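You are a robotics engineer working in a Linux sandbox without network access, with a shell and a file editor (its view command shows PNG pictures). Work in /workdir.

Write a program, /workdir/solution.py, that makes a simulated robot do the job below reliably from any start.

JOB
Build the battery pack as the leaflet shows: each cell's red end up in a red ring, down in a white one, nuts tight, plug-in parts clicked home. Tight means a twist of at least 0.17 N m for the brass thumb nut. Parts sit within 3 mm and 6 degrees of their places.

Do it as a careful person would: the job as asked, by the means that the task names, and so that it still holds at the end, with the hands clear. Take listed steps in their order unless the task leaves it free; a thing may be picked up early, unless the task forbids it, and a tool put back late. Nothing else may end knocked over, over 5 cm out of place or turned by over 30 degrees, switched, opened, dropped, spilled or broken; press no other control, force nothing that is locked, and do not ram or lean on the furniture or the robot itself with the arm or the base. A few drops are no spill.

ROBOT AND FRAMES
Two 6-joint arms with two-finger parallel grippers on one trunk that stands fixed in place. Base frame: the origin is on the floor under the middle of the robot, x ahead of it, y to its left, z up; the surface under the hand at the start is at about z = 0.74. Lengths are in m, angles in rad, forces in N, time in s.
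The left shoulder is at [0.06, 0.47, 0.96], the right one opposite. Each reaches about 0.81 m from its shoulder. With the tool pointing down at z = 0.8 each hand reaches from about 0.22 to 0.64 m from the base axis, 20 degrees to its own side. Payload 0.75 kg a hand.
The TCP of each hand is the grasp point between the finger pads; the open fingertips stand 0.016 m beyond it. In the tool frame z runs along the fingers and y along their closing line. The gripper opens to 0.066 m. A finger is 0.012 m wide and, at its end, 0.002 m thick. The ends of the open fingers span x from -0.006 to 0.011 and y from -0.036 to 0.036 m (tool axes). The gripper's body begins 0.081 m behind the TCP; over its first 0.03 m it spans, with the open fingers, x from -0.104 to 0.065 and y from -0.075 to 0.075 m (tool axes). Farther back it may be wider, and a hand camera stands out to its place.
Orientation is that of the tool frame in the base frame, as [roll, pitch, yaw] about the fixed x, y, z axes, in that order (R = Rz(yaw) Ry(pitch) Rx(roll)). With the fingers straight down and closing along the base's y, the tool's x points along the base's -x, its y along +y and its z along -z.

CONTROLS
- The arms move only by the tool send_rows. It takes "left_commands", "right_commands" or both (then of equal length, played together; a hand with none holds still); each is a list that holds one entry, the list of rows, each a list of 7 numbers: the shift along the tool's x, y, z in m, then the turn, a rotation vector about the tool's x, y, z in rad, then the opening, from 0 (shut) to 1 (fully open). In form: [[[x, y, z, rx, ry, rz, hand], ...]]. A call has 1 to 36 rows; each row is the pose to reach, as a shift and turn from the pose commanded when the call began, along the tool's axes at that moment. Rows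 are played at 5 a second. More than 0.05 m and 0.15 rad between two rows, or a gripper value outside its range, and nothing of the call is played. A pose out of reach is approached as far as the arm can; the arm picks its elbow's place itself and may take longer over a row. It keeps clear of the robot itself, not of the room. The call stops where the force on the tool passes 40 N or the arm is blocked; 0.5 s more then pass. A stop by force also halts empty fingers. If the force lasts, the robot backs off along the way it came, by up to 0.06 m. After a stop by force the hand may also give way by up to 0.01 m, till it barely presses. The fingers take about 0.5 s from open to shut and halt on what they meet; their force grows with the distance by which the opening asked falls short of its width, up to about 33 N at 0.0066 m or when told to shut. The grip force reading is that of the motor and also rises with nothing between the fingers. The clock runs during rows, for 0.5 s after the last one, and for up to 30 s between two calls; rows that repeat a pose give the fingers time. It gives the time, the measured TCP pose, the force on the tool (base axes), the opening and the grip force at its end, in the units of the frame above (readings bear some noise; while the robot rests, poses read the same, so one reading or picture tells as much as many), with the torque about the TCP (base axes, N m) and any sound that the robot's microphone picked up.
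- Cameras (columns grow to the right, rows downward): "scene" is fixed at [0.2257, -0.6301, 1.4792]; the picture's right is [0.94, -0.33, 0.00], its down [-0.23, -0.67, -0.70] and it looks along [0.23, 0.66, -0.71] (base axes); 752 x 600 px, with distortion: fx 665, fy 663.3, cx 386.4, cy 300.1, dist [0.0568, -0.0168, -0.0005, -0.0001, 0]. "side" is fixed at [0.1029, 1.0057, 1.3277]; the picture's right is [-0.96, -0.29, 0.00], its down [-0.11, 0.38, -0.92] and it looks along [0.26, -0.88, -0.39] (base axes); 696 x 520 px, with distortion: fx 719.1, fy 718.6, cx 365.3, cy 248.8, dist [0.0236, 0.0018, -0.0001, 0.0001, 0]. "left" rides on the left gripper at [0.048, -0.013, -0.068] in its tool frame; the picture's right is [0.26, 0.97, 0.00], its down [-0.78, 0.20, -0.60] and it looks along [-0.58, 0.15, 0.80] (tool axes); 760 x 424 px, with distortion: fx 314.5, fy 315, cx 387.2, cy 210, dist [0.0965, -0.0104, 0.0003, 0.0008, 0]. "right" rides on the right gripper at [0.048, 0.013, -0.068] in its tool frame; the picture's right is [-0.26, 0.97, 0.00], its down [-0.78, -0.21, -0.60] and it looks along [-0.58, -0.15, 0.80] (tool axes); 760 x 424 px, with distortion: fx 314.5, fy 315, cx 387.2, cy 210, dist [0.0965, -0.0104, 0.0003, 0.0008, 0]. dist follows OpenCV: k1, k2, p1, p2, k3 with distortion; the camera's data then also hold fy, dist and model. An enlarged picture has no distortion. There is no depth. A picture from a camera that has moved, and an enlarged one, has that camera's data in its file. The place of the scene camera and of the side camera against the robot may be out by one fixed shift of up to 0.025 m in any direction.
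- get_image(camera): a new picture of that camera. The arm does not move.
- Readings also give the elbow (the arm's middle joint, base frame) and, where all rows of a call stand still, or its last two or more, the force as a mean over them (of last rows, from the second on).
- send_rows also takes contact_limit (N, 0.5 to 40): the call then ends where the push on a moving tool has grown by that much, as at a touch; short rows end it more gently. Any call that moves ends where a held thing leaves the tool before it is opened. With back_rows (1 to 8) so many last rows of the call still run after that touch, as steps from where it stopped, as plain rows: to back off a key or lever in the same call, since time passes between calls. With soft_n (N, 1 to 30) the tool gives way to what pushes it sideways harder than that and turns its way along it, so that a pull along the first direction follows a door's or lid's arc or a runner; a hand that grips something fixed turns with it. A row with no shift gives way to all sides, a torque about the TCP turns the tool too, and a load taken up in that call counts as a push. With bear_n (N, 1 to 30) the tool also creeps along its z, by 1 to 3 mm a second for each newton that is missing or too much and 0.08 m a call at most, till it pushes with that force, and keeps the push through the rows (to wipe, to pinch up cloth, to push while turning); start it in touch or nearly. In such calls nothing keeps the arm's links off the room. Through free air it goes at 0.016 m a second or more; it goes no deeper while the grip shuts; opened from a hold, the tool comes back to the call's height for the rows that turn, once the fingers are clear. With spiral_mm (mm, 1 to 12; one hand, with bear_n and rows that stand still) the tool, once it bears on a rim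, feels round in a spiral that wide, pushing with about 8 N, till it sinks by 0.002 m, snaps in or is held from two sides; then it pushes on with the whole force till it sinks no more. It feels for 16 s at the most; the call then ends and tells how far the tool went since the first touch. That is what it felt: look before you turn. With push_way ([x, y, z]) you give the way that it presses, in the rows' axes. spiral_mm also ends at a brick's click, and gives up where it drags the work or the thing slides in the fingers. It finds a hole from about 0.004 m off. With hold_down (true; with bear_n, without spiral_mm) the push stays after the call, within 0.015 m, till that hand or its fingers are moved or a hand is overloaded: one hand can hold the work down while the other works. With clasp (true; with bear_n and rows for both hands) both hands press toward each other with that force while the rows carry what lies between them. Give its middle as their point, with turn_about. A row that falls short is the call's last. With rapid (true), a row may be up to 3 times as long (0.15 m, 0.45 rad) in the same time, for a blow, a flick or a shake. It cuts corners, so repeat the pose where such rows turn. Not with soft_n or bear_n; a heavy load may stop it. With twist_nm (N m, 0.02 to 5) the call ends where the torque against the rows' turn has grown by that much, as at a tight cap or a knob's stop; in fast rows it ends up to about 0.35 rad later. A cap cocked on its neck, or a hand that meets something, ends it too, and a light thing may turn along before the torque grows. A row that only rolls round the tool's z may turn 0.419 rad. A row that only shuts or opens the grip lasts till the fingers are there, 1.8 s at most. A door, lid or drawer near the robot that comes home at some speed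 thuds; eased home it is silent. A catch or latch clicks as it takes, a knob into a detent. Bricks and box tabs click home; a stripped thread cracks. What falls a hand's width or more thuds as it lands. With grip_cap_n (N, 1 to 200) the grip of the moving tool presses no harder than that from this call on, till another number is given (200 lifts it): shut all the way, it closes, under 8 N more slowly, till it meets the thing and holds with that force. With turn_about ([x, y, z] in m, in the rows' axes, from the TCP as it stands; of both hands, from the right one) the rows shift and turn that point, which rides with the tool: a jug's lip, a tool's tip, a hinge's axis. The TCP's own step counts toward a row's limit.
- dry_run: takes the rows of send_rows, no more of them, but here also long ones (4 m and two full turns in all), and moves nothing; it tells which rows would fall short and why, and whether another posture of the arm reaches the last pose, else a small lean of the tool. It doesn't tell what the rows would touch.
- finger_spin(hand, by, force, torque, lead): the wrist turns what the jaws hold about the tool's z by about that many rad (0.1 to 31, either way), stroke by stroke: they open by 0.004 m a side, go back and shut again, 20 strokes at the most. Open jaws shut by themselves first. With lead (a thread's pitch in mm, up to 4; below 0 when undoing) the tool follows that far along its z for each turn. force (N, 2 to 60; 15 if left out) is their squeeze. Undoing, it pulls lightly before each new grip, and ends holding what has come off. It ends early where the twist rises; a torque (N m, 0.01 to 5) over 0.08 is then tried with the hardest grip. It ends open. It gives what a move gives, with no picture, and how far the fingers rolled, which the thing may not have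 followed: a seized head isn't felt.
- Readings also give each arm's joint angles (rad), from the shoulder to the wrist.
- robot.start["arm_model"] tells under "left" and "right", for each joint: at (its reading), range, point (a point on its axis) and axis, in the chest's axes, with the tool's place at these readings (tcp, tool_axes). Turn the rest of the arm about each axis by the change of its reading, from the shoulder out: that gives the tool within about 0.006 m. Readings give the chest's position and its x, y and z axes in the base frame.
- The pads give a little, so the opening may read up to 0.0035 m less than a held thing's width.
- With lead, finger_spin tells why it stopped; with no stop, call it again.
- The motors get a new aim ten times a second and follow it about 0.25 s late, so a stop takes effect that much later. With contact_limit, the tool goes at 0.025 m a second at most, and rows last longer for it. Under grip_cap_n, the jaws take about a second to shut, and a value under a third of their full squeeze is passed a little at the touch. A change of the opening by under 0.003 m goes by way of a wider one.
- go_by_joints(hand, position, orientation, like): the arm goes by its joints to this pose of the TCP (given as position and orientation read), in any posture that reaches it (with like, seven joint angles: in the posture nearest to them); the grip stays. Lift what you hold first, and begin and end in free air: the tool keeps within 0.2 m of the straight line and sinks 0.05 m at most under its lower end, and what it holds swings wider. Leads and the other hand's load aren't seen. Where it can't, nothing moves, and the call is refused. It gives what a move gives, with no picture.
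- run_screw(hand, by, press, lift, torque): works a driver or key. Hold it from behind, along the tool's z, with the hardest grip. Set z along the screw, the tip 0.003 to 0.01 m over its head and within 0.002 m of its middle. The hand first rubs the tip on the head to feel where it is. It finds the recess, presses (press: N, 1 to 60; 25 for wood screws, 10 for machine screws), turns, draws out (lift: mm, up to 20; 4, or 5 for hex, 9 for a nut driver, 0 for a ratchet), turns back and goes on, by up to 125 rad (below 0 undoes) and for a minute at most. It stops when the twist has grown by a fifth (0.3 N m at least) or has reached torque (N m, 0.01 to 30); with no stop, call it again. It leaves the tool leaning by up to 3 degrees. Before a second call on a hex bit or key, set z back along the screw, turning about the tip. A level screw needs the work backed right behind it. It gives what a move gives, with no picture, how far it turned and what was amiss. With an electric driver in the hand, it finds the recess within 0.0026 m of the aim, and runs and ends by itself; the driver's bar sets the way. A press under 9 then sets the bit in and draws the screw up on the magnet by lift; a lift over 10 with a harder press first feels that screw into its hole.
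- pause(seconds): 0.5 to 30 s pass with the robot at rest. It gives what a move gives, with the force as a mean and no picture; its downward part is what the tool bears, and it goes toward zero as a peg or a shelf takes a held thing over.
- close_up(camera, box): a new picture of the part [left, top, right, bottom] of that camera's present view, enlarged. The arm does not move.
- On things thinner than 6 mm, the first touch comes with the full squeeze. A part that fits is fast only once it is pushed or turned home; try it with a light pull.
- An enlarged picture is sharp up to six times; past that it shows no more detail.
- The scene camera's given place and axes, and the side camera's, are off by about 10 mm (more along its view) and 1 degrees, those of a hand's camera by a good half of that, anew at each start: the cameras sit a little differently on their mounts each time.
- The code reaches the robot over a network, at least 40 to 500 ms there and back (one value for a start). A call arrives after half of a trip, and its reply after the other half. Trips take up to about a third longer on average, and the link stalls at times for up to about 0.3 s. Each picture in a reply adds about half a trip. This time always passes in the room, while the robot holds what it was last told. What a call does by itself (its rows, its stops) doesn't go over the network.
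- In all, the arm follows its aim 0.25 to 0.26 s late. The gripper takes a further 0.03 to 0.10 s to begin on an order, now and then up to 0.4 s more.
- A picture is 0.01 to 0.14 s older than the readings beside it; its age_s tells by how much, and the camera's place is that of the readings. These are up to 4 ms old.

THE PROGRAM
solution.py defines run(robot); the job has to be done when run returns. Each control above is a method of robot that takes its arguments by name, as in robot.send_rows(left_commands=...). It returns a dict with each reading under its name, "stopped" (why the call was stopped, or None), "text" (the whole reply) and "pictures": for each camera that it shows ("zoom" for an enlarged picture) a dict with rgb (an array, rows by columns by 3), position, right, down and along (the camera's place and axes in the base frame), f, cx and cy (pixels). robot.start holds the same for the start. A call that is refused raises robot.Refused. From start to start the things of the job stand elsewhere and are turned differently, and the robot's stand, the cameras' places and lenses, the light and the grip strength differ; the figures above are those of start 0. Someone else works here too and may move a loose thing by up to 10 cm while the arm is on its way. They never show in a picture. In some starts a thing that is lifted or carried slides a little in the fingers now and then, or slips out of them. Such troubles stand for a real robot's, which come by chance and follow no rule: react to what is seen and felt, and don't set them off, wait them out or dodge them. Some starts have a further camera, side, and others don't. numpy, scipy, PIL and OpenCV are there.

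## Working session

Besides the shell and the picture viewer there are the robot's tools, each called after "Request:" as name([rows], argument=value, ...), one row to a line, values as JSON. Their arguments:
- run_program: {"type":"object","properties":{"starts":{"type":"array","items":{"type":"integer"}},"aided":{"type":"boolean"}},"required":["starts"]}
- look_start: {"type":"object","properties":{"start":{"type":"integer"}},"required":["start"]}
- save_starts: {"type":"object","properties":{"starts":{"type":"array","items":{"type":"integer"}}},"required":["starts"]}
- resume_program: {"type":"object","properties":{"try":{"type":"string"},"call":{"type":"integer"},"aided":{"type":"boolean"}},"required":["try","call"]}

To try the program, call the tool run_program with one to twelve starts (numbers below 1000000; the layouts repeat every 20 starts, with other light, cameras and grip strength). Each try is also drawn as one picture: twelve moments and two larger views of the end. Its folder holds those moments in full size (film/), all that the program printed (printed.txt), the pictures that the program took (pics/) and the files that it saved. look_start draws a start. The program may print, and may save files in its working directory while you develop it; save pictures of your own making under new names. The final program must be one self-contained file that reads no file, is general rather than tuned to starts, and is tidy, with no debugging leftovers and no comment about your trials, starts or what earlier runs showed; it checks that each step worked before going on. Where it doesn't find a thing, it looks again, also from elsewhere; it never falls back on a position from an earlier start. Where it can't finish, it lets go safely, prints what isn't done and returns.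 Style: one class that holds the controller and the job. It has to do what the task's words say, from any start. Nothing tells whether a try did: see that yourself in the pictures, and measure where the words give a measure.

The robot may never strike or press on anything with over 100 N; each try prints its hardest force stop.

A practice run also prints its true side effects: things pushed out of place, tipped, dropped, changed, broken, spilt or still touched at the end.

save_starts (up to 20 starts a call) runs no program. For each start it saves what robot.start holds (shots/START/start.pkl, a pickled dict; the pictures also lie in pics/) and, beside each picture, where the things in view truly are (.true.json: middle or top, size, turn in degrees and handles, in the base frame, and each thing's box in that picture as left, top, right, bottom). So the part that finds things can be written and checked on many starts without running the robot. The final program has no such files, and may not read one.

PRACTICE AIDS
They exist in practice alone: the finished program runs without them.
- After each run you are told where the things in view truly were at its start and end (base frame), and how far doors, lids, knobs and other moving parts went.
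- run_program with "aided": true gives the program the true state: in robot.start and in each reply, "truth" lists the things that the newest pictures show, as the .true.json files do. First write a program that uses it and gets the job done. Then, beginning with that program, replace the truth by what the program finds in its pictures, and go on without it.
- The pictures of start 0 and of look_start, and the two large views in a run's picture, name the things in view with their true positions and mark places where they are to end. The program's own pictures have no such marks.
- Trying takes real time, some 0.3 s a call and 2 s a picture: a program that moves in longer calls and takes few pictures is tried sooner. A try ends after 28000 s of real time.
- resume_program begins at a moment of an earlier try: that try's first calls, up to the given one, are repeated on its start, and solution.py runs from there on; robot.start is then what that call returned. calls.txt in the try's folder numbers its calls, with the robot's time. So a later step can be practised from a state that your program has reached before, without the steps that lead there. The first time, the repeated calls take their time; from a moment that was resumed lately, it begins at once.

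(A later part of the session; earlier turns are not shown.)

Request:
run_program(starts=[40,41])

```text
start 40: the program ran to its end; ended at 1167 s after 569 calls; force stops 0; side effects: none; picture: runs/038_start40/film.png
truly, at the start (base frame, m): teal lithium cell middle [0.375, 0.245, 0.757], turned 90.0 degrees; teal lithium cell middle [0.375, 0.195, 0.757], turned 90.0 degrees; teal lithium cell middle [0.375, 0.145, 0.757], turned 90.0 degrees; teal lithium cell middle [0.375, 0.095, 0.757], turned 90.0 degrees; teal lithium cell middle [0.475, 0.245, 0.757], turned 90.0 degrees; teal lithium cell middle [0.475, 0.195, 0.757], turned 90.0 degrees; teal lithium cell middle [0.475, 0.145, 0.757], turned 90.0 degrees; teal lithium cell middle [0.475, 0.095, 0.757], turned 90.0 degrees; cell spacer grid middle [0.365, -0.272, 0.769], turned -90.0 degrees; copper contact plate middle [0.585, 0.225, 0.756], turned -90.0 degrees; copper contact plate middle [0.585, 0.14, 0.756], turned -90.0 degrees; battery pack cover middle [0.46, -0.272, 0.767], turned -90.0 degrees; brass thumb nut middle [0.555, 0.078, 0.754], turned 90.0 degrees; brass thumb nut middle [0.61, 0.078, 0.754], turned 90.0 degrees; green temperature probe middle [0.57, -0.262, 0.772], turned -90.0 degrees; blue blade fuse middle [0.57, -0.21, 0.761], turned -90.0 degrees
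truly, at the end (base frame, m): teal lithium cell middle [0.488, -0.066, 0.791], turned 135.0 degrees; teal lithium cell middle [0.488, -0.032, 0.791], turned 150.0 degrees; teal lithium cell middle [0.488, -0.006, 0.791], turned -46.0 degrees; teal lithium cell middle [0.522, -0.006, 0.791], turned 135.0 degrees; teal lithium cell middle [0.488, -0.092, 0.791], turned 180.0 degrees; teal lithium cell middle [0.522, -0.092, 0.791], turned -45.0 degrees; teal lithium cell middle [0.522, -0.066, 0.791], turned 150.0 degrees; teal lithium cell middle [0.522, -0.032, 0.791], turned -45.0 degrees; cell spacer grid middle [0.506, -0.049, 0.821], turned 90.0 degrees; copper contact plate middle [0.506, -0.078, 0.831], turned 90.0 degrees; copper contact plate middle [0.506, -0.019, 0.831], turned -90.0 degrees; battery pack cover middle [0.505, -0.048, 0.847], turned -90.0 degrees; brass thumb nut middle [0.589, 0.032, 0.754], turned 94.0 degrees; brass thumb nut middle [0.61, 0.079, 0.754], turned 90.0 degrees; green temperature probe middle [0.57, -0.262, 0.772], turned -90.0 degrees; blue blade fuse middle [0.57, -0.209, 0.761], turned -90.0 degrees
Stopped because the nut is out of reach.
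Not done: nut not set in, nut not set in, board not set in, fuse not set in, probe not set in

start 41: the program ran to its end; ended at 3219 s after 1462 calls; force stops 1, the hardest at 40 N; side effects: none; picture: runs/038_start41/film.png
truly, at the start (base frame, m): teal lithium cell middle [0.375, 0.245, 0.757], turned 90.0 degrees; teal lithium cell middle [0.375, 0.195, 0.757], turned 90.0 degrees; teal lithium cell middle [0.375, 0.145, 0.757], turned 90.0 degrees; teal lithium cell middle [0.375, 0.095, 0.757], turned 90.0 degrees; teal lithium cell middle [0.475, 0.245, 0.757], turned 90.0 degrees; teal lithium cell middle [0.475, 0.195, 0.757], turned 90.0 degrees; teal lithium cell middle [0.475, 0.145, 0.757], turned 90.0 degrees; teal lithium cell middle [0.475, 0.095, 0.757], turned 90.0 degrees; cell spacer grid middle [0.365, -0.272, 0.769], turned -90.0 degrees; copper contact plate middle [0.585, 0.225, 0.756], turned -90.0 degrees; copper contact plate middle [0.585, 0.14, 0.756], turned -90.0 degrees; battery pack cover middle [0.46, -0.272, 0.767], turned -90.0 degrees; brass thumb nut middle [0.555, 0.078, 0.754], turned 90.0 degrees; brass thumb nut middle [0.61, 0.078, 0.754], turned 90.0 degrees; green temperature probe middle [0.57, -0.262, 0.772], turned -90.0 degrees; blue blade fuse middle [0.57, -0.21, 0.761], turned -90.0 degrees
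truly, at the end (base frame, m): teal lithium cell middle [0.482, -0.071, 0.791], turned 127.0 degrees; teal lithium cell middle [0.486, -0.037, 0.79], turned 129.0 degrees; teal lithium cell middle [0.489, -0.012, 0.791], turned -53.0 degrees; teal lithium cell middle [0.523, -0.016, 0.791], turned 122.0 degrees; teal lithium cell middle [0.479, -0.097, 0.791], turned 173.0 degrees; teal lithium cell middle [0.513, -0.101, 0.791], turned -50.0 degrees; teal lithium cell middle [0.516, -0.075, 0.791], turned 128.0 degrees; teal lithium cell middle [0.52, -0.041, 0.79], turned -47.0 degrees; cell spacer grid middle [0.501, -0.057, 0.824], turned 83.0 degrees; copper contact plate middle [0.498, -0.086, 0.831], turned 83.0 degrees; copper contact plate middle [0.505, -0.028, 0.83], turned -97.0 degrees; battery pack cover middle [0.502, -0.055, 0.848], turned -97.0 degrees; brass thumb nut middle [0.51, 0.016, 0.851], turned 178.0 degrees; brass thumb nut middle [0.493, -0.127, 0.857], turned -129.0 degrees; green temperature probe middle [0.488, -0.054, 0.844], turned -117.0 degrees; blue blade fuse middle [0.514, -0.02, 0.858], turned -97.0 degrees
Not done: nut not proved tight
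```

```bash
cd /workdir; grep -n "TROUBLE\|CHECKPOINT\|SEAT" runs/038_start40/log.txt | tail -40; echo; grep -n "SEAT nut" -A60 runs/038_start40/log.txt | cut -c1-220 | head -120
```

```text
67:47 t89 CHECKPOINT prepared time 88.8 real 109 cpu 22
68:47 t89 SEAT cell [-43.   17.   42.8] -1.0
111:88 t158 CHECKPOINT seat0 time 158.1 real 189 cpu 25
112:88 t158 SEAT cell [-17.   17.   42.8] 1.0
171:150 t274 CHECKPOINT seat1 time 274.3 real 321 cpu 30
172:150 t274 SEAT cell [-43.  -17.   42.8] -1.0
214:192 t359 CHECKPOINT seat2 time 359.0 real 422 cpu 36
215:192 t359 SEAT cell [17.  17.  42.8] -1.0
256:232 t430 CHECKPOINT seat3 time 430.1 real 497 cpu 40
257:232 t430 SEAT cell [-17.  -17.   42.8] 1.0
298:272 t501 CHECKPOINT seat4 time 501.1 real 583 cpu 45
299:272 t501 SEAT cell [43.  17.  42.8] 1.0
342:315 t588 CHECKPOINT seat5 time 587.8 real 689 cpu 50
343:315 t588 SEAT cell [ 17.  -17.   42.8] -1.0
384:355 t662 CHECKPOINT seat6 time 661.9 real 776 cpu 57
385:355 t662 SEAT cell [ 43.  -17.   42.8] 1.0
427:396 t732 CHECKPOINT seat7 time 731.9 real 865 cpu 61
428:396 t732 SEAT grid [ 0.  0. 62.] 1.0
462:430 t797 CHECKPOINT seat8 time 797.1 real 971 cpu 68
463:430 t797 SEAT plate [-30.   0.  13.] 1.0
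491:453 t836 CHECKPOINT seat9 time 835.7 real 1026 cpu 71
492:453 t836 SEAT plate [30.  0. 13.] 1.0
554:509 t934 CHECKPOINT seat10 time 934.3 real 1162 cpu 88
555:509 t934 SEAT cover [ 0.  0. 90.] 1.0
585:537 t984 CHECKPOINT seat11 time 984.5 real 1229 cpu 95
586:537 t984 SEAT nut [-72.   0.  98.] 1.0
589:540 t996 TROUBLE the nut is not where it was
593:554 t1025 SEAT nut [-72.   0.  98.] 1.0
594:554 t1025 TROUBLE the nut is out of reach
596:558 t1061 SEAT nut [-72.   0.  98.] 1.0
597:558 t1061 TROUBLE the nut is out of reach
599:562 t1096 SEAT nut [-72.   0.  98.] 1.0
600:562 t1096 TROUBLE the nut is out of reach
602:566 t1130 SEAT nut [-72.   0.  98.] 1.0
603:566 t1130 TROUBLE the nut is out of reach
604:569 t1167 CHECKPOINT end time 1166.8 real 1613 cpu 336

586:537 t984 SEAT nut [-72.   0.  98.] 1.0
587-537 t984 hold nut left 0.17 24.0 33.0 195.0 [0.  0.  9.5]
588-540 t996 fit v0540 nut 0.06 5 [  7.6 -23.3   7.    0.1  -0.1  -0. ] [1.  1.5 1.1 0.7 0.7 8. ]
589-540 t996 TROUBLE the nut is not where it was
590-544 t1002 fit v0544 holder 0.69 670 [-0.3  0.6  0.  -0.   0.   0. ] [0.1 0.1 0.  0.  0.  0.1]
591-554 t1025 fit v0554 nut 0.65 59 [-2.1  0.7 -0.5  0.1  0.1 -0. ] [0.6 0.6 1.  0.5 0.5 8. ]
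592-554 t1025 seen nut [587.2  40.  744.8] 166 [np.float64(0.65)]
593:554 t1025 SEAT nut [-72.   0.  98.] 1.0
594-554 t1025 TROUBLE the nut is out of reach
595-558 t1061 fit v0558 holder 0.69 681 [-0.1  0.1  0.  -0.   0.   0. ] [0.1 0.1 0.  0.  0.  0.1]
596:558 t1061 SEAT nut [-72.   0.  98.] 1.0
597-558 t1061 TROUBLE the nut is out of reach
598-562 t1096 fit v0562 holder 0.7 678 [ 0.  -0.3  0.  -0.   0.  -0. ] [0.1 0.1 0.  0.  0.  0.1]
599:562 t1096 SEAT nut [-72.   0.  98.] 1.0
600-562 t1096 TROUBLE the nut is out of reach
601-566 t1130 fit v0566 holder 0.71 692 [ 0.3  0.3  0.  -0.   0.   0. ] [0.1 0.1 0.  0.  0.  0.1]
602:566 t1130 SEAT nut [-72.   0.  98.] 1.0
603-566 t1130 TROUBLE the nut is out of reach
604-569 t1167 CHECKPOINT end time 1166.8 real 1613 cpu 336
```

```bash
cd /workdir; cat src/p7*
```

```text
    # ------------------------------------------------------------------------ choosing grips

    def merit(self, arm, pose, width, part):
        """How well a hand fits round a part at this pose: over 0 where it can be, 1 where it has room to spare."""
        freedom = (self.ease_at(arm, pose, raised(pose, RISE)) - 0.1) / 0.3
        return freedom if freedom < 0 else min(freedom, self.room(pose, hand_points(width), part) / (2 * MM), 1)

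    def best_goal(self, arm, part, grip, width, targets, turning=False):
        """The merit and the pose of the hand that best sets a part, so gripped, on one of the targets.

        With turning, the hand must be able to give the part a clockwise stroke from there."""
        goals = [target @ inverse(grip) for target in targets]
        merits = [self.merit(arm, goal, width + 2 * RELEASE, part) - 0.05 * abs(self.angles_for(arm, goal)[5])
                  for goal in goals]
        if turning:
            merits = np.min([np.roll(merits, k) for k in range(round(STROKE / (ALL_ROUND.step * DEG)) + 1)], axis=0)
        return max(merits), goals[np.argmax(merits)]

    def best_hold(self, part, targets, turning=False):
        """The arm and the grip that best take a part from where it is to one of the targets."""
        best = Record(merit=-np.inf)
        for tilt in np.arange(0, 49, 3) * DEG:
            for arm in self.arms:
                options = []
                for width, middle, yaw, drawback in HOLDS[part.kind]:
                    if 1 - drawback - 0.6 * tilt < best.merit:
                        continue
                    hand = pointing(middle, yaw, tilt) @ frame(PAD * EZ)
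                    grip = inverse(hand) @ (LYING if part.kind == "cell" else np.eye(4))
                    hand = part.pose @ inverse(grip)
                    cost = drawback + 0.6 * tilt + 0.05 * abs(self.angles_for(arm, hand)[5])
                    merit = self.merit(arm, hand, min(width + 2 * APPROACH, SPAN), part)
                    if merit > 0:
                        options.append(Record(merit=merit - cost, cost=cost, arm=arm, grip=grip, width=width, tilt=tilt, yaw=yaw, middle=middle))
                for option in sorted(options, key=lambda option: -option.merit)[:len(HOLDS[part.kind]) // len(targets) + 3]:
                    if option.merit > best.merit:
                        merit = self.best_goal(arm, part, option.grip, option.width, targets, turning)[0]
                        option.merit = min(option.merit, merit - option.cost)
                        best = option if merit > 0 and option.merit > best.merit else best
        return best

    def hold_for(self, part, seat):
        """How to pick a part up for a seat. A cell goes into the left hand, its lower end ahead, to be passed on."""
        if part.kind != "cell":
            return self.best_hold(part, self.targets(seat), part.kind == "nut")
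        hand = pointing(part.pose[:3, 3] - PAD * EZ, bearing(-seat.local[2, 2] * part.pose[:3, 2]), 0)
        width = HOLDS["cell"][0][0]
        merit = self.merit(self.left, hand, width + 2 * APPROACH, part)
        return Record(merit=merit if merit > 0 else -np.inf, arm=self.left, grip=inverse(hand) @ part.pose, width=width)

    # ------------------------------------------------------------------------ picking up

    def locate(self, arm, part):
        """Fit a loose part in an enlarged picture."""
        view = self.look(arm, corners(part))
        if not self.fit(view, [part], leeway((4, 4, 1.5), (0.7, 0.7, 8)), (20 * MM, 5 * DEG * EZ), least=0.5).good:
            self.forget(part, "is not where it was")
        return view

    def squeeze(self, arm, part, width, grip):
        """Shut the fingers on the part; the pads square it up but for what lies in their plane."""
        self.rest(arm, 0)
        self.note("gripped", part.kind, arm.width / MM)
        if not width - 4 * MM < arm.width < width + 2.5 * MM:
            raise RuntimeError(f"the fingers missed the {part.kind}")
        miss = steps(inverse(arm.pose) @ part.pose @ inverse(grip), -PAD * EZ) * (1, 0, 1, 0, 1, 0)
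        arm.held, arm.held_width, arm.grip = part, arm.width, motion(miss, -PAD * EZ) @ grip

    def pick(self, part, hold, set_down=None):
        arm = hold.arm
        arm.set_down = set_down
        self.note("hold", part.kind, arm.side, hold.merit, hold.width / MM, getattr(hold, "tilt", 0) / DEG, getattr(hold, "yaw", 0) / DEG, getattr(hold, "middle", 0) / MM)
        arm.opening = min(hold.width + 2 * APPROACH, SPAN)
        self.travel(arm, raised(part.pose @ inverse(hold.grip), 40 * MM))
        self.locate(arm, part)
        if self.close_in(arm, part.pose @ inverse(hold.grip), 6 * MM) > 4 * MM:
            raise RuntimeError(f"the fingers did not get round the {part.kind}")
        self.squeeze(arm, part, hold.width, hold.grip)
        self.rise(arm)

    def let_go(self, arm, room):
        arm.held = None
        self.rest(arm, arm.held_width + 1.5 * MM + 2 * room)

    def check_grip(self, arm, view, shifts=(2, 1, 2), turns=(1.5, 5, 1.5)):
        """Measure in the view how the held part sits in the fingers, where it may have slid and swung."""
        part, axes, pads = arm.held, arm.pose[:3, :3], place(arm.pose, -PAD * EZ)
        for scale in (1, 3):
            spread = leeway(np.multiply(shifts, (scale, 1, scale)), np.multiply(turns, (1, scale, 1)), axes)
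            if self.fit(view, [part], spread, (scale * 5 * MM, scale * 6 * DEG * axes[:, 1]), pads, 0.5 - 0.05 * scale).good:
                arm.grip = inverse(arm.pose) @ part.pose
                self.note("grip", arm.grip[:3, 3] / MM, arm.grip[:3, 2] / DEG)
                return
        if part.kind not in SLIM:
            raise RuntimeError(f"the {part.kind} is not seen in the fingers")

    def put_down(self, arm):
        """Lay the held part on the mat, in one of the poses that it was picked up for."""
        part = arm.held
        goal = self.best_goal(arm, part, arm.grip, arm.held_width, arm.set_down)[1]
        target = goal @ arm.grip
        self.travel(arm, raised(goal, 35 * MM))
        self.check_grip(arm, self.look(arm, corners(part)))
        self.close_in(arm, raised(target @ inverse(arm.grip), -2 * MM), 4 * MM)
        self.let_go(arm, APPROACH)
        self.rise(arm)

    def relay(self, part, seat):
        """Move a part to a free place between the arms, from which it can be taken to its seat."""
        home = part.pose
        height = self.level + MM * (REST[part.kind] if part.kind not in STANDS else 0)
        for x, y in RELAY_SPOTS:
            targets = []
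            for yaw in np.arange(0, 360, 360 if len(FITTINGS[part.kind].turns) > 2 and part.kind != "cell" else 45) * DEG:
                part.pose = upright((x, y, height), yaw) @ (LYING if part.kind == "cell" else np.eye(4))
                if clearance(corners(part), self.bodies(part)) > 15 * MM:
                    targets.append((self.hold_for(part, seat).merit, part.pose))
            best = max([merit for merit, _ in targets], default=-np.inf)
            targets = [pose for merit, pose in targets if merit > best - 0.3]
            part.pose = home
            if targets and len(FITTINGS[part.kind].turns) > 2 and part.kind != "cell":
                targets = [targets[0] @ upright(0, yaw) for yaw in FITTINGS[part.kind].turns]
            hold = self.best_hold(part, targets) if targets else None
            if hold and hold.merit > -np.inf:
                self.pick(part, hold, targets)
                self.put_down(hold.arm)
                return
        raise RuntimeError(f"the {part.kind} is out of reach")

    def take(self, seat):
        """Pick up a part for the seat."""
        if not self.loose(seat.kind):
            raise RuntimeError(f"a {seat.kind} is missing")
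        part = min(self.loose(seat.kind), key=lambda part: length(part.pose[:3, 3] - (*RELAY_SPOTS[0], self.level)))
        if seat.kind == "cell":
            self.read_cell(part)
        hold = self.hold_for(part, seat)
        if hold.merit == -np.inf:
            self.relay(part, seat)
            hold = self.hold_for(part, seat)
        if hold.merit == -np.inf:
            raise RuntimeError(f"there is no way to grip the {part.kind}")
        self.pick(part, hold)

    def fetch(self, seat):
        """Get a part for the seat into a hand that can set it in, going on from what the hands hold."""
        for arm in self.arms:
            if arm.held and arm.set_down:
                self.put_down(arm)
        if not any(arm.held for arm in self.arms):
            self.take(seat)
        if seat.kind == "cell" and self.left.held:
            self.hand_over(seat)
        return self.left if self.left.held else self.right

    # ------------------------------------------------------------------------ cells

    def read_cell(self, cell):
        """Look at one end of a lying cell and turn its frame so that z runs to the red end."""
        for arm in self.arms:
            ahead = self.outward(arm, cell.pose[:3, 3])
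            yaw = min((bearing(way * cell.pose[:3, 2]) for way in (1, -1)), key=lambda yaw: abs(wrapped(yaw - ahead)))
            for tilt in (20, 30):
                if self.face(arm, cell.pose[:3, 3], [yaw, yaw + 0.4, yaw - 0.4], 0.17, tilt * DEG):
                    end = red_end(self.locate(arm, cell), cell)
                    self.note("red end", end * cell.pose[:3, 2])
                    if end:
                        cell.pose = cell.pose @ frame(axes=np.diag([1, end, end]))
                        return
        raise RuntimeError("the cell's red end was not made out")

    def hand_over(self, seat):
        """Pass the cell from the left hand to the right one, which takes it by its upper end."""
        giver, taker, cell, up = self.left, self.right, self.left.held, seat.local[2, 2]
        tilt = max(np.arange(5, 31, 5) * DEG, key=lambda tilt: self.best_goal(
            taker, cell, inverse(frame(axes=seat.local[:3, :3]) @ cell_hold(tilt)), giver.held_width, self.targets(seat))[0] - 0.6 * tilt)
        self.note("tilt", tilt / DEG)
        self.travel(giver, pointing([0.385, 0, self.level + 0.11], -94 * DEG, 54 * DEG) @ upright(0, np.pi))
        self.rest(giver)

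        def hold():
            axis = up * cell.pose[:3, 2]
            across = unit(np.cross(EZ, -axis))
            return frame(cell.pose[:3, 3], np.c_[np.cross(across, axis), across, axis]) @ cell_hold(tilt)

        taker.opening, taker.set_down = 34 * MM, None
        self.travel(taker, hold() @ frame(-45 * MM * EZ), alone=False)
        view = self.look(taker, corners(cell))
        if not any(self.fit(view, [cell], leeway(5, 3 + swing / 2), (10 * MM, swing * DEG * giver.pose[:3, 1]), least=least).good
                   for swing, least in ((0, 0.5), (15, 0.3))):
            raise RuntimeError("the cell is not seen in the left hand")
        self.note("red end", red_end(view, cell), up)
        giver.grip, goal = inverse(giver.pose) @ cell.pose, hold()
        self.close_in(taker, goal, 9 * MM, back=-goal[:3, 2])
        self.squeeze(taker, cell, HOLDS["cell"][0][0], inverse(goal) @ cell.pose)
        self.let_go(giver, 8 * MM)
        self.glide(giver, giver.pose @ frame(-45 * MM * EZ))

    # ------------------------------------------------------------------------ setting in

    def list_seats(self):
        """All seats in the leaflet's order, the cells' from the farthest to the nearest."""
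        seats = [Record(kind="cell", part=None, height=0, local=frame(MM * np.r_[pocket, 42.8], np.diag([1, up, up])))
                 for pocket, up in zip(POCKETS, np.where(np.array(self.holder.paints) == "red", 1, -1))]
        seats.sort(key=lambda seat: -length(self.targets(seat)[0][:3, 3] - self.right.chain.shoulder))
        return seats + [Record(kind=kind, part=None, height=0, tight=False, local=frame(MM * np.array(spot))) for kind, spot in SEATS]

    def loose(self, kind):
        return [part for part in self.parts if part.kind == kind and part.seat is None]

    def pack(self, *but):
        return [body for body in self.bodies(*but) if body is self.holder or getattr(body, "seat", None)]

    def base(self, kind):
        """What carries a part of this kind."""
        return next(body for body in self.pack() if body.kind == FITTINGS[kind].base)

    def targets(self, seat):
        """The poses in which a part may sit in the seat."""
        return [self.base(seat.kind).pose @ seat.local @ upright(0, yaw) for yaw in FITTINGS[seat.kind].turns]

    def nearest_target(self, seat, part):
        target = min(self.targets(seat), key=lambda pose: length(offset(pose, part.pose)[3:]))
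        is_round = len(FITTINGS[part.kind].turns) > 2
        return target @ upright(0, is_round * turn_vector(inverse(target) @ part.pose)[2])

    def sight_seat(self, view, seat, part, needed=True):
        """Follow the pack to where the view shows it on the mat; gives the part's seated pose as seen."""
        pack, base, pivot = self.pack(part), self.base(part.kind), self.targets(seat)[0][:3, 3]
        whole = align(view, pack, self.bodies(*pack), pivot, leeway(1.5, 0.3), (4 * MM, 0 * EZ))
        self.note("pack", view.name, whole.share, round(whole.count), steps(whole.change, pivot) / U6, np.sqrt(np.diag(whole.spread)) / U6)
        if whole.share < 0.34 or whole.count < 25:
            if needed:
                raise RuntimeError("the pack is not where it was")
            return self.nearest_target(seat, part)
        slide = motion(steps(whole.change, pivot) * (1, 1, 0, 0, 0, 1), pivot)
        for body in pack:
            body.pose = slide @ body.pose
        change = whole.change @ inverse(slide)
        own = align(view, shifted([base], change), self.bodies(base), pivot, leeway((0.5, 0.5, 0.3), (0.1, 0.1, 0.3)))
        self.note("base", view.name, own.share, round(own.count), steps(own.change, pivot) / U6, np.sqrt(np.diag(own.spread)) / U6)
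        if own.share > 0.4 and own.count > 15:
            change = own.change @ change
        return change @ self.nearest_target(seat, part)

    def look_at_seat(self, arm, seat, part):
        target = self.nearest_target(seat, part)
        around = target[:3, 3] + 28 * MM * np.array([EX, -EX, EY, -EY]) - (part.kind == "cell") * 11 * MM * EZ
        around = corners(self.holder) if part.kind in WIDE else around
        return self.look(arm, np.r_[corners(part), place(target, part.model.corners), around], 5 * MM)

    def side_view(self, arm, seat):
        """The other hand's view of the held part along the fingers' closing line, posed in the seat's frame."""
        other, point = self.other(arm), (self.targets(seat)[0][:3, 3] + arm.pose[:3, 3]) / 2
        ahead = self.outward(other, point)
        swing = wrapped(2 * (bearing(arm.pose[:3, 1]) - ahead)) / 2
        other.opening = SPAN
        if not self.face(other, point, [ahead + share * swing for share in (0.65, 0.3, 0)], 0.3, 30 * DEG, alone=False):
            raise RuntimeError(f"the {other.side} camera cannot get to see the {seat.kind}")
        view = self.look_at_seat(other, seat, arm.held)
        view.pose = inverse(self.sight_seat(view, seat, arm.held)) @ view.pose
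        return view

    def line_up(self, arm, seat, needed=True):
        """Look at the held part and the pack; gives the hand's pose that seats the part.

        The other hand's camera helps where the fingers hide a slim part, or a wide part hides the pack."""
        if seat.kind in WIDE:
            view, seated = self.side_view(arm, seat), self.nearest_target(seat, arm.held)
            view.pose = seated @ view.pose
            self.check_grip(arm, view, (2, 2, 2), (0.7, 3, 0.7))
        elif seat.kind in SLIM:
            view = self.side_view(arm, seat)
            seated = self.sight_seat(self.look_at_seat(arm, seat, arm.held), seat, arm.held, needed)
            view.pose = seated @ view.pose
            self.check_grip(arm, view, (2, 0.1, 2), (0.1, 1.5, 0.1))
        else:
            view = self.look_at_seat(arm, seat, arm.held)
            self.check_grip(arm, view)
            seated = self.sight_seat(view, seat, arm.held, needed)
        return seated @ inverse(arm.grip)

    def insert(self, arm, seat):
        """Set the held part into its seat; where it catches, draw back and try a little aside."""
        part, fitting = arm.held, FITTINGS[seat.kind]
        height = 80 * MM if seat.kind == "cell" else fitting.entry + 25 * MM
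        bring_home = self.start_nut if seat.kind == "nut" else self.plug_in if fitting.base == "cover" else self.lower
        for aside in RETRIES:
            goal = self.best_goal(arm, part, arm.grip, arm.held_width, self.targets(seat), seat.kind == "nut")[1]
            self.travel(arm, raised(goal, height))
            goal = self.line_up(arm, seat, seat.kind != "cell")
            points = place(arm.grip, fitting.points * (1, 1, seat.local[2, 2]))
            self.close_in(arm, raised(goal, fitting.entry + 12 * MM), 10 * MM, points)
            goal = self.line_up(arm, seat)
            aim = frame(MM * np.r_[aside, 0]) @ goal
            self.close_in(arm, raised(aim, fitting.entry), 2.5 * MM, points)
            self.note("entry")
            if bring_home(arm, seat, aim, points):
                return
            self.rest(arm)
            self.rise(arm, goal[2, 3] + fitting.entry + 20 * MM - arm.pose[2, 3])
        raise RuntimeError(f"the {part.kind} does not go in")

    def lower(self, arm, seat, aim, points):
        """Let a part down that slides into its seat; tells whether it got there."""
        entered = self.close_in(arm, raised(aim, FITTINGS[seat.kind].entry - 4 * MM), 2.5 * MM, points, patience=3) < 1.5 * MM
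        return entered and self.close_in(arm, raised(aim, -2 * MM), 3 * MM, points, most=6 * MM) < 4 * MM

    def inspect(self, arm, seat, part):
        """Find a part on its seat, from where the hand is or else from elsewhere; tells whether it sits right."""
        point = self.targets(seat)[0][:3, 3]
        for swing in (None, 0, 0.6, -0.6):
            if swing is not None and not self.face(arm, point, [self.outward(arm, point) + swing], 0.2):
                continue
            part.pose = raised(self.nearest_target(seat, part), seat.height)
            view = self.look(arm, corners(part), 20 * MM)
            part.pose = seated = raised(self.sight_seat(view, seat, part, False), seat.height)
            wide = swing is not None
            if self.fit(view, [part], leeway(1.5 + 3 * wide, 1.5 + 3 * wide), ((4 + 8 * wide) * MM, 0 * EZ)).good:
                right = length(offset(seated, part.pose)[:3]) < 2.5 * MM
                if right or wide:
                    return right
        self.forget(part, "is not seen in its seat")

    def leave(self, arm, seat):
        """Let go of a seated part and rise; one that only lies there is looked at, and gripped again if it is askew."""
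        part = arm.held
        self.let_go(arm, RELEASE)
        self.rise(arm)
        if seat.kind in WIDE:
            self.travel(arm, frame(MM * np.array([-70, 0, 20])) @ arm.pose)
        if seat.kind not in FASTENED and not self.inspect(arm, seat, part):
            self.pick(part, Record(arm=arm, grip=arm.grip, width=arm.held_width + 1 * MM, merit=0))
            raise RuntimeError(f"the {part.kind} did not sit right")
        part.pose, part.seat, seat.part = raised(self.nearest_target(seat, part), seat.height), seat, part
```

```bash
cd /workdir; grep -n "TROUBLE\|CHECKPOINT\|TIGHT" runs/038_start41/log.txt | cut -c1-200; ls -la --time-style=full-iso runs/038_start41/ | head -8; ls -la --time-style=full-iso runs/038_start40/log.txt runs/038_start41/log.txt runs/038_start4*/all.py runs/038_start4*/film.png; for r in runs/032_*; do echo $r $(grep "CHECKPOINT end" $r/log.txt) $(stat -c %y $r/all.py | cut -c12-19) $(stat -c %y $r/log.txt| cut -c12-19); done
```

```text
69:62 t125 CHECKPOINT prepared time 124.9 real 146 cpu 24
138:125 t234 CHECKPOINT seat0 time 233.9 real 276 cpu 29
198:186 t352 CHECKPOINT seat1 time 351.9 real 409 cpu 34
242:229 t444 CHECKPOINT seat2 time 444.5 real 506 cpu 39
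287:272 t526 CHECKPOINT seat3 time 526.3 real 595 cpu 44
331:314 t607 CHECKPOINT seat4 time 607.2 real 700 cpu 49
375:357 t700 CHECKPOINT seat5 time 700.3 real 803 cpu 54
441:417 t807 CHECKPOINT seat6 time 807.1 real 954 cpu 62
484:458 t885 CHECKPOINT seat7 time 884.6 real 1054 cpu 68
521:494 t958 CHECKPOINT seat8 time 957.6 real 1148 cpu 73
550:517 t1000 CHECKPOINT seat9 time 999.9 real 1204 cpu 76
595:560 t1088 CHECKPOINT seat10 time 1088.2 real 1307 cpu 91
628:590 t1146 CHECKPOINT seat11 time 1146.0 real 1384 cpu 98
657:613 t1194 CHECKPOINT seat12 time 1194.4 real 1464 cpu 102
701:654 t1290 CHECKPOINT seat13 time 1289.5 real 1635 cpu 124
886:834 t1713 TIGHT True
887:834 t1713 CHECKPOINT tight0 time 1712.9 real 2749 cpu 164
1448:1385 t3061 TIGHT False
1449:1385 t3061 CHECKPOINT tight1 time 3061.3 real 6319 cpu 337
1477:1408 t3104 CHECKPOINT seat14 time 3104.5 real 6459 cpu 339
1505:1431 t3150 CHECKPOINT seat15 time 3149.7 real 6611 cpu 343
1535:1457 t3208 CHECKPOINT seat16 time 3207.7 real 6788 cpu 353
1536:1462 t3219 CHECKPOINT end time 3219.3 real 6799 cpu 353
total 123700
drwxr-xr-x  5 agent agent   12288 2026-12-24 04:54:00.125857445 +0000 .
drwxr-xr-x 67 agent agent    4096 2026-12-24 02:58:45.982167951 +0000 ..
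-rw-r--r--  1 agent agent   95158 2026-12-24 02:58:46.257739435 +0000 all.py
-rw-r--r--  1 agent agent   33181 1970-01-01 00:00:00.000000000 +0000 calls.txt
-rw-r--r--  1 agent agent  263493 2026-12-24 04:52:05.629270772 +0000 cp_end.pkl
-rw-r--r--  1 agent agent  256527 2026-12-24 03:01:12.959079380 +0000 cp_prepared.pkl
-rw-r--r--  1 agent agent  257286 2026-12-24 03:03:22.746118704 +0000 cp_seat0.pkl
-rw-r--r-- 1 agent agent   95158 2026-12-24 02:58:46.565488108 +0000 runs/038_start40/all.py
-rw-r--r-- 1 agent agent 1366571 1970-01-01 00:00:00.000000000 +0000 runs/038_start40/film.png
-rw-r--r-- 1 agent agent   41139 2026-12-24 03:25:39.546095488 +0000 runs/038_start40/log.txt
-rw-r--r-- 1 agent agent   95158 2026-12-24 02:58:46.257739435 +0000 runs/038_start41/all.py
-rw-r--r-- 1 agent agent 1256037 1970-01-01 00:00:00.000000000 +0000 runs/038_start41/film.png
-rw-r--r-- 1 agent agent  130269 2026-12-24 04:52:05.629270772 +0000 runs/038_start41/log.txt
runs/032_start20 1154 t2632 CHECKPOINT end time 2631.5 real 4394 cpu 267 00:07:56 01:21:11
runs/032_start21 796 t1594 CHECKPOINT end time 1593.5 real 2693 cpu 184 00:06:44 00:51:38
runs/032_start22 773 t1540 CHECKPOINT end time 1540.4 real 2551 cpu 207 00:07:21 00:49:52
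runs/032_start23 919 t1877 CHECKPOINT end time 1876.8 real 3058 cpu 272 00:06:43 00:57:42
runs/032_start25 797 t1807 CHECKPOINT end time 1806.9 real 2849 cpu 328 00:06:42 00:54:11
runs/032_start26 789 t1868 CHECKPOINT end time 1867.9 real 2787 cpu 324 00:06:43 00:53:11
runs/032_start27 601 t1240 CHECKPOINT end time 1240.1 real 1733 cpu 171 00:07:58 00:36:55
runs/032_start28 948 t2085 CHECKPOINT end time 2085.2 real 3162 cpu 231 00:07:19 01:00:01
runs/032_start29 693 t1194 CHECKPOINT end time 1194.0 real 1732 cpu 126 00:07:59 00:36:54
runs/032_start30 235 t534 CHECKPOINT end time 533.7 real 721 cpu 44 00:07:22 00:19:23
runs/032_start31 772 t1668 CHECKPOINT end time 1667.7 real 2627 cpu 308 00:07:22 00:51:10
runs/032_start32 773 t1720 CHECKPOINT end time 1719.6 real 2622 cpu 190 00:08:01 00:51:45
```

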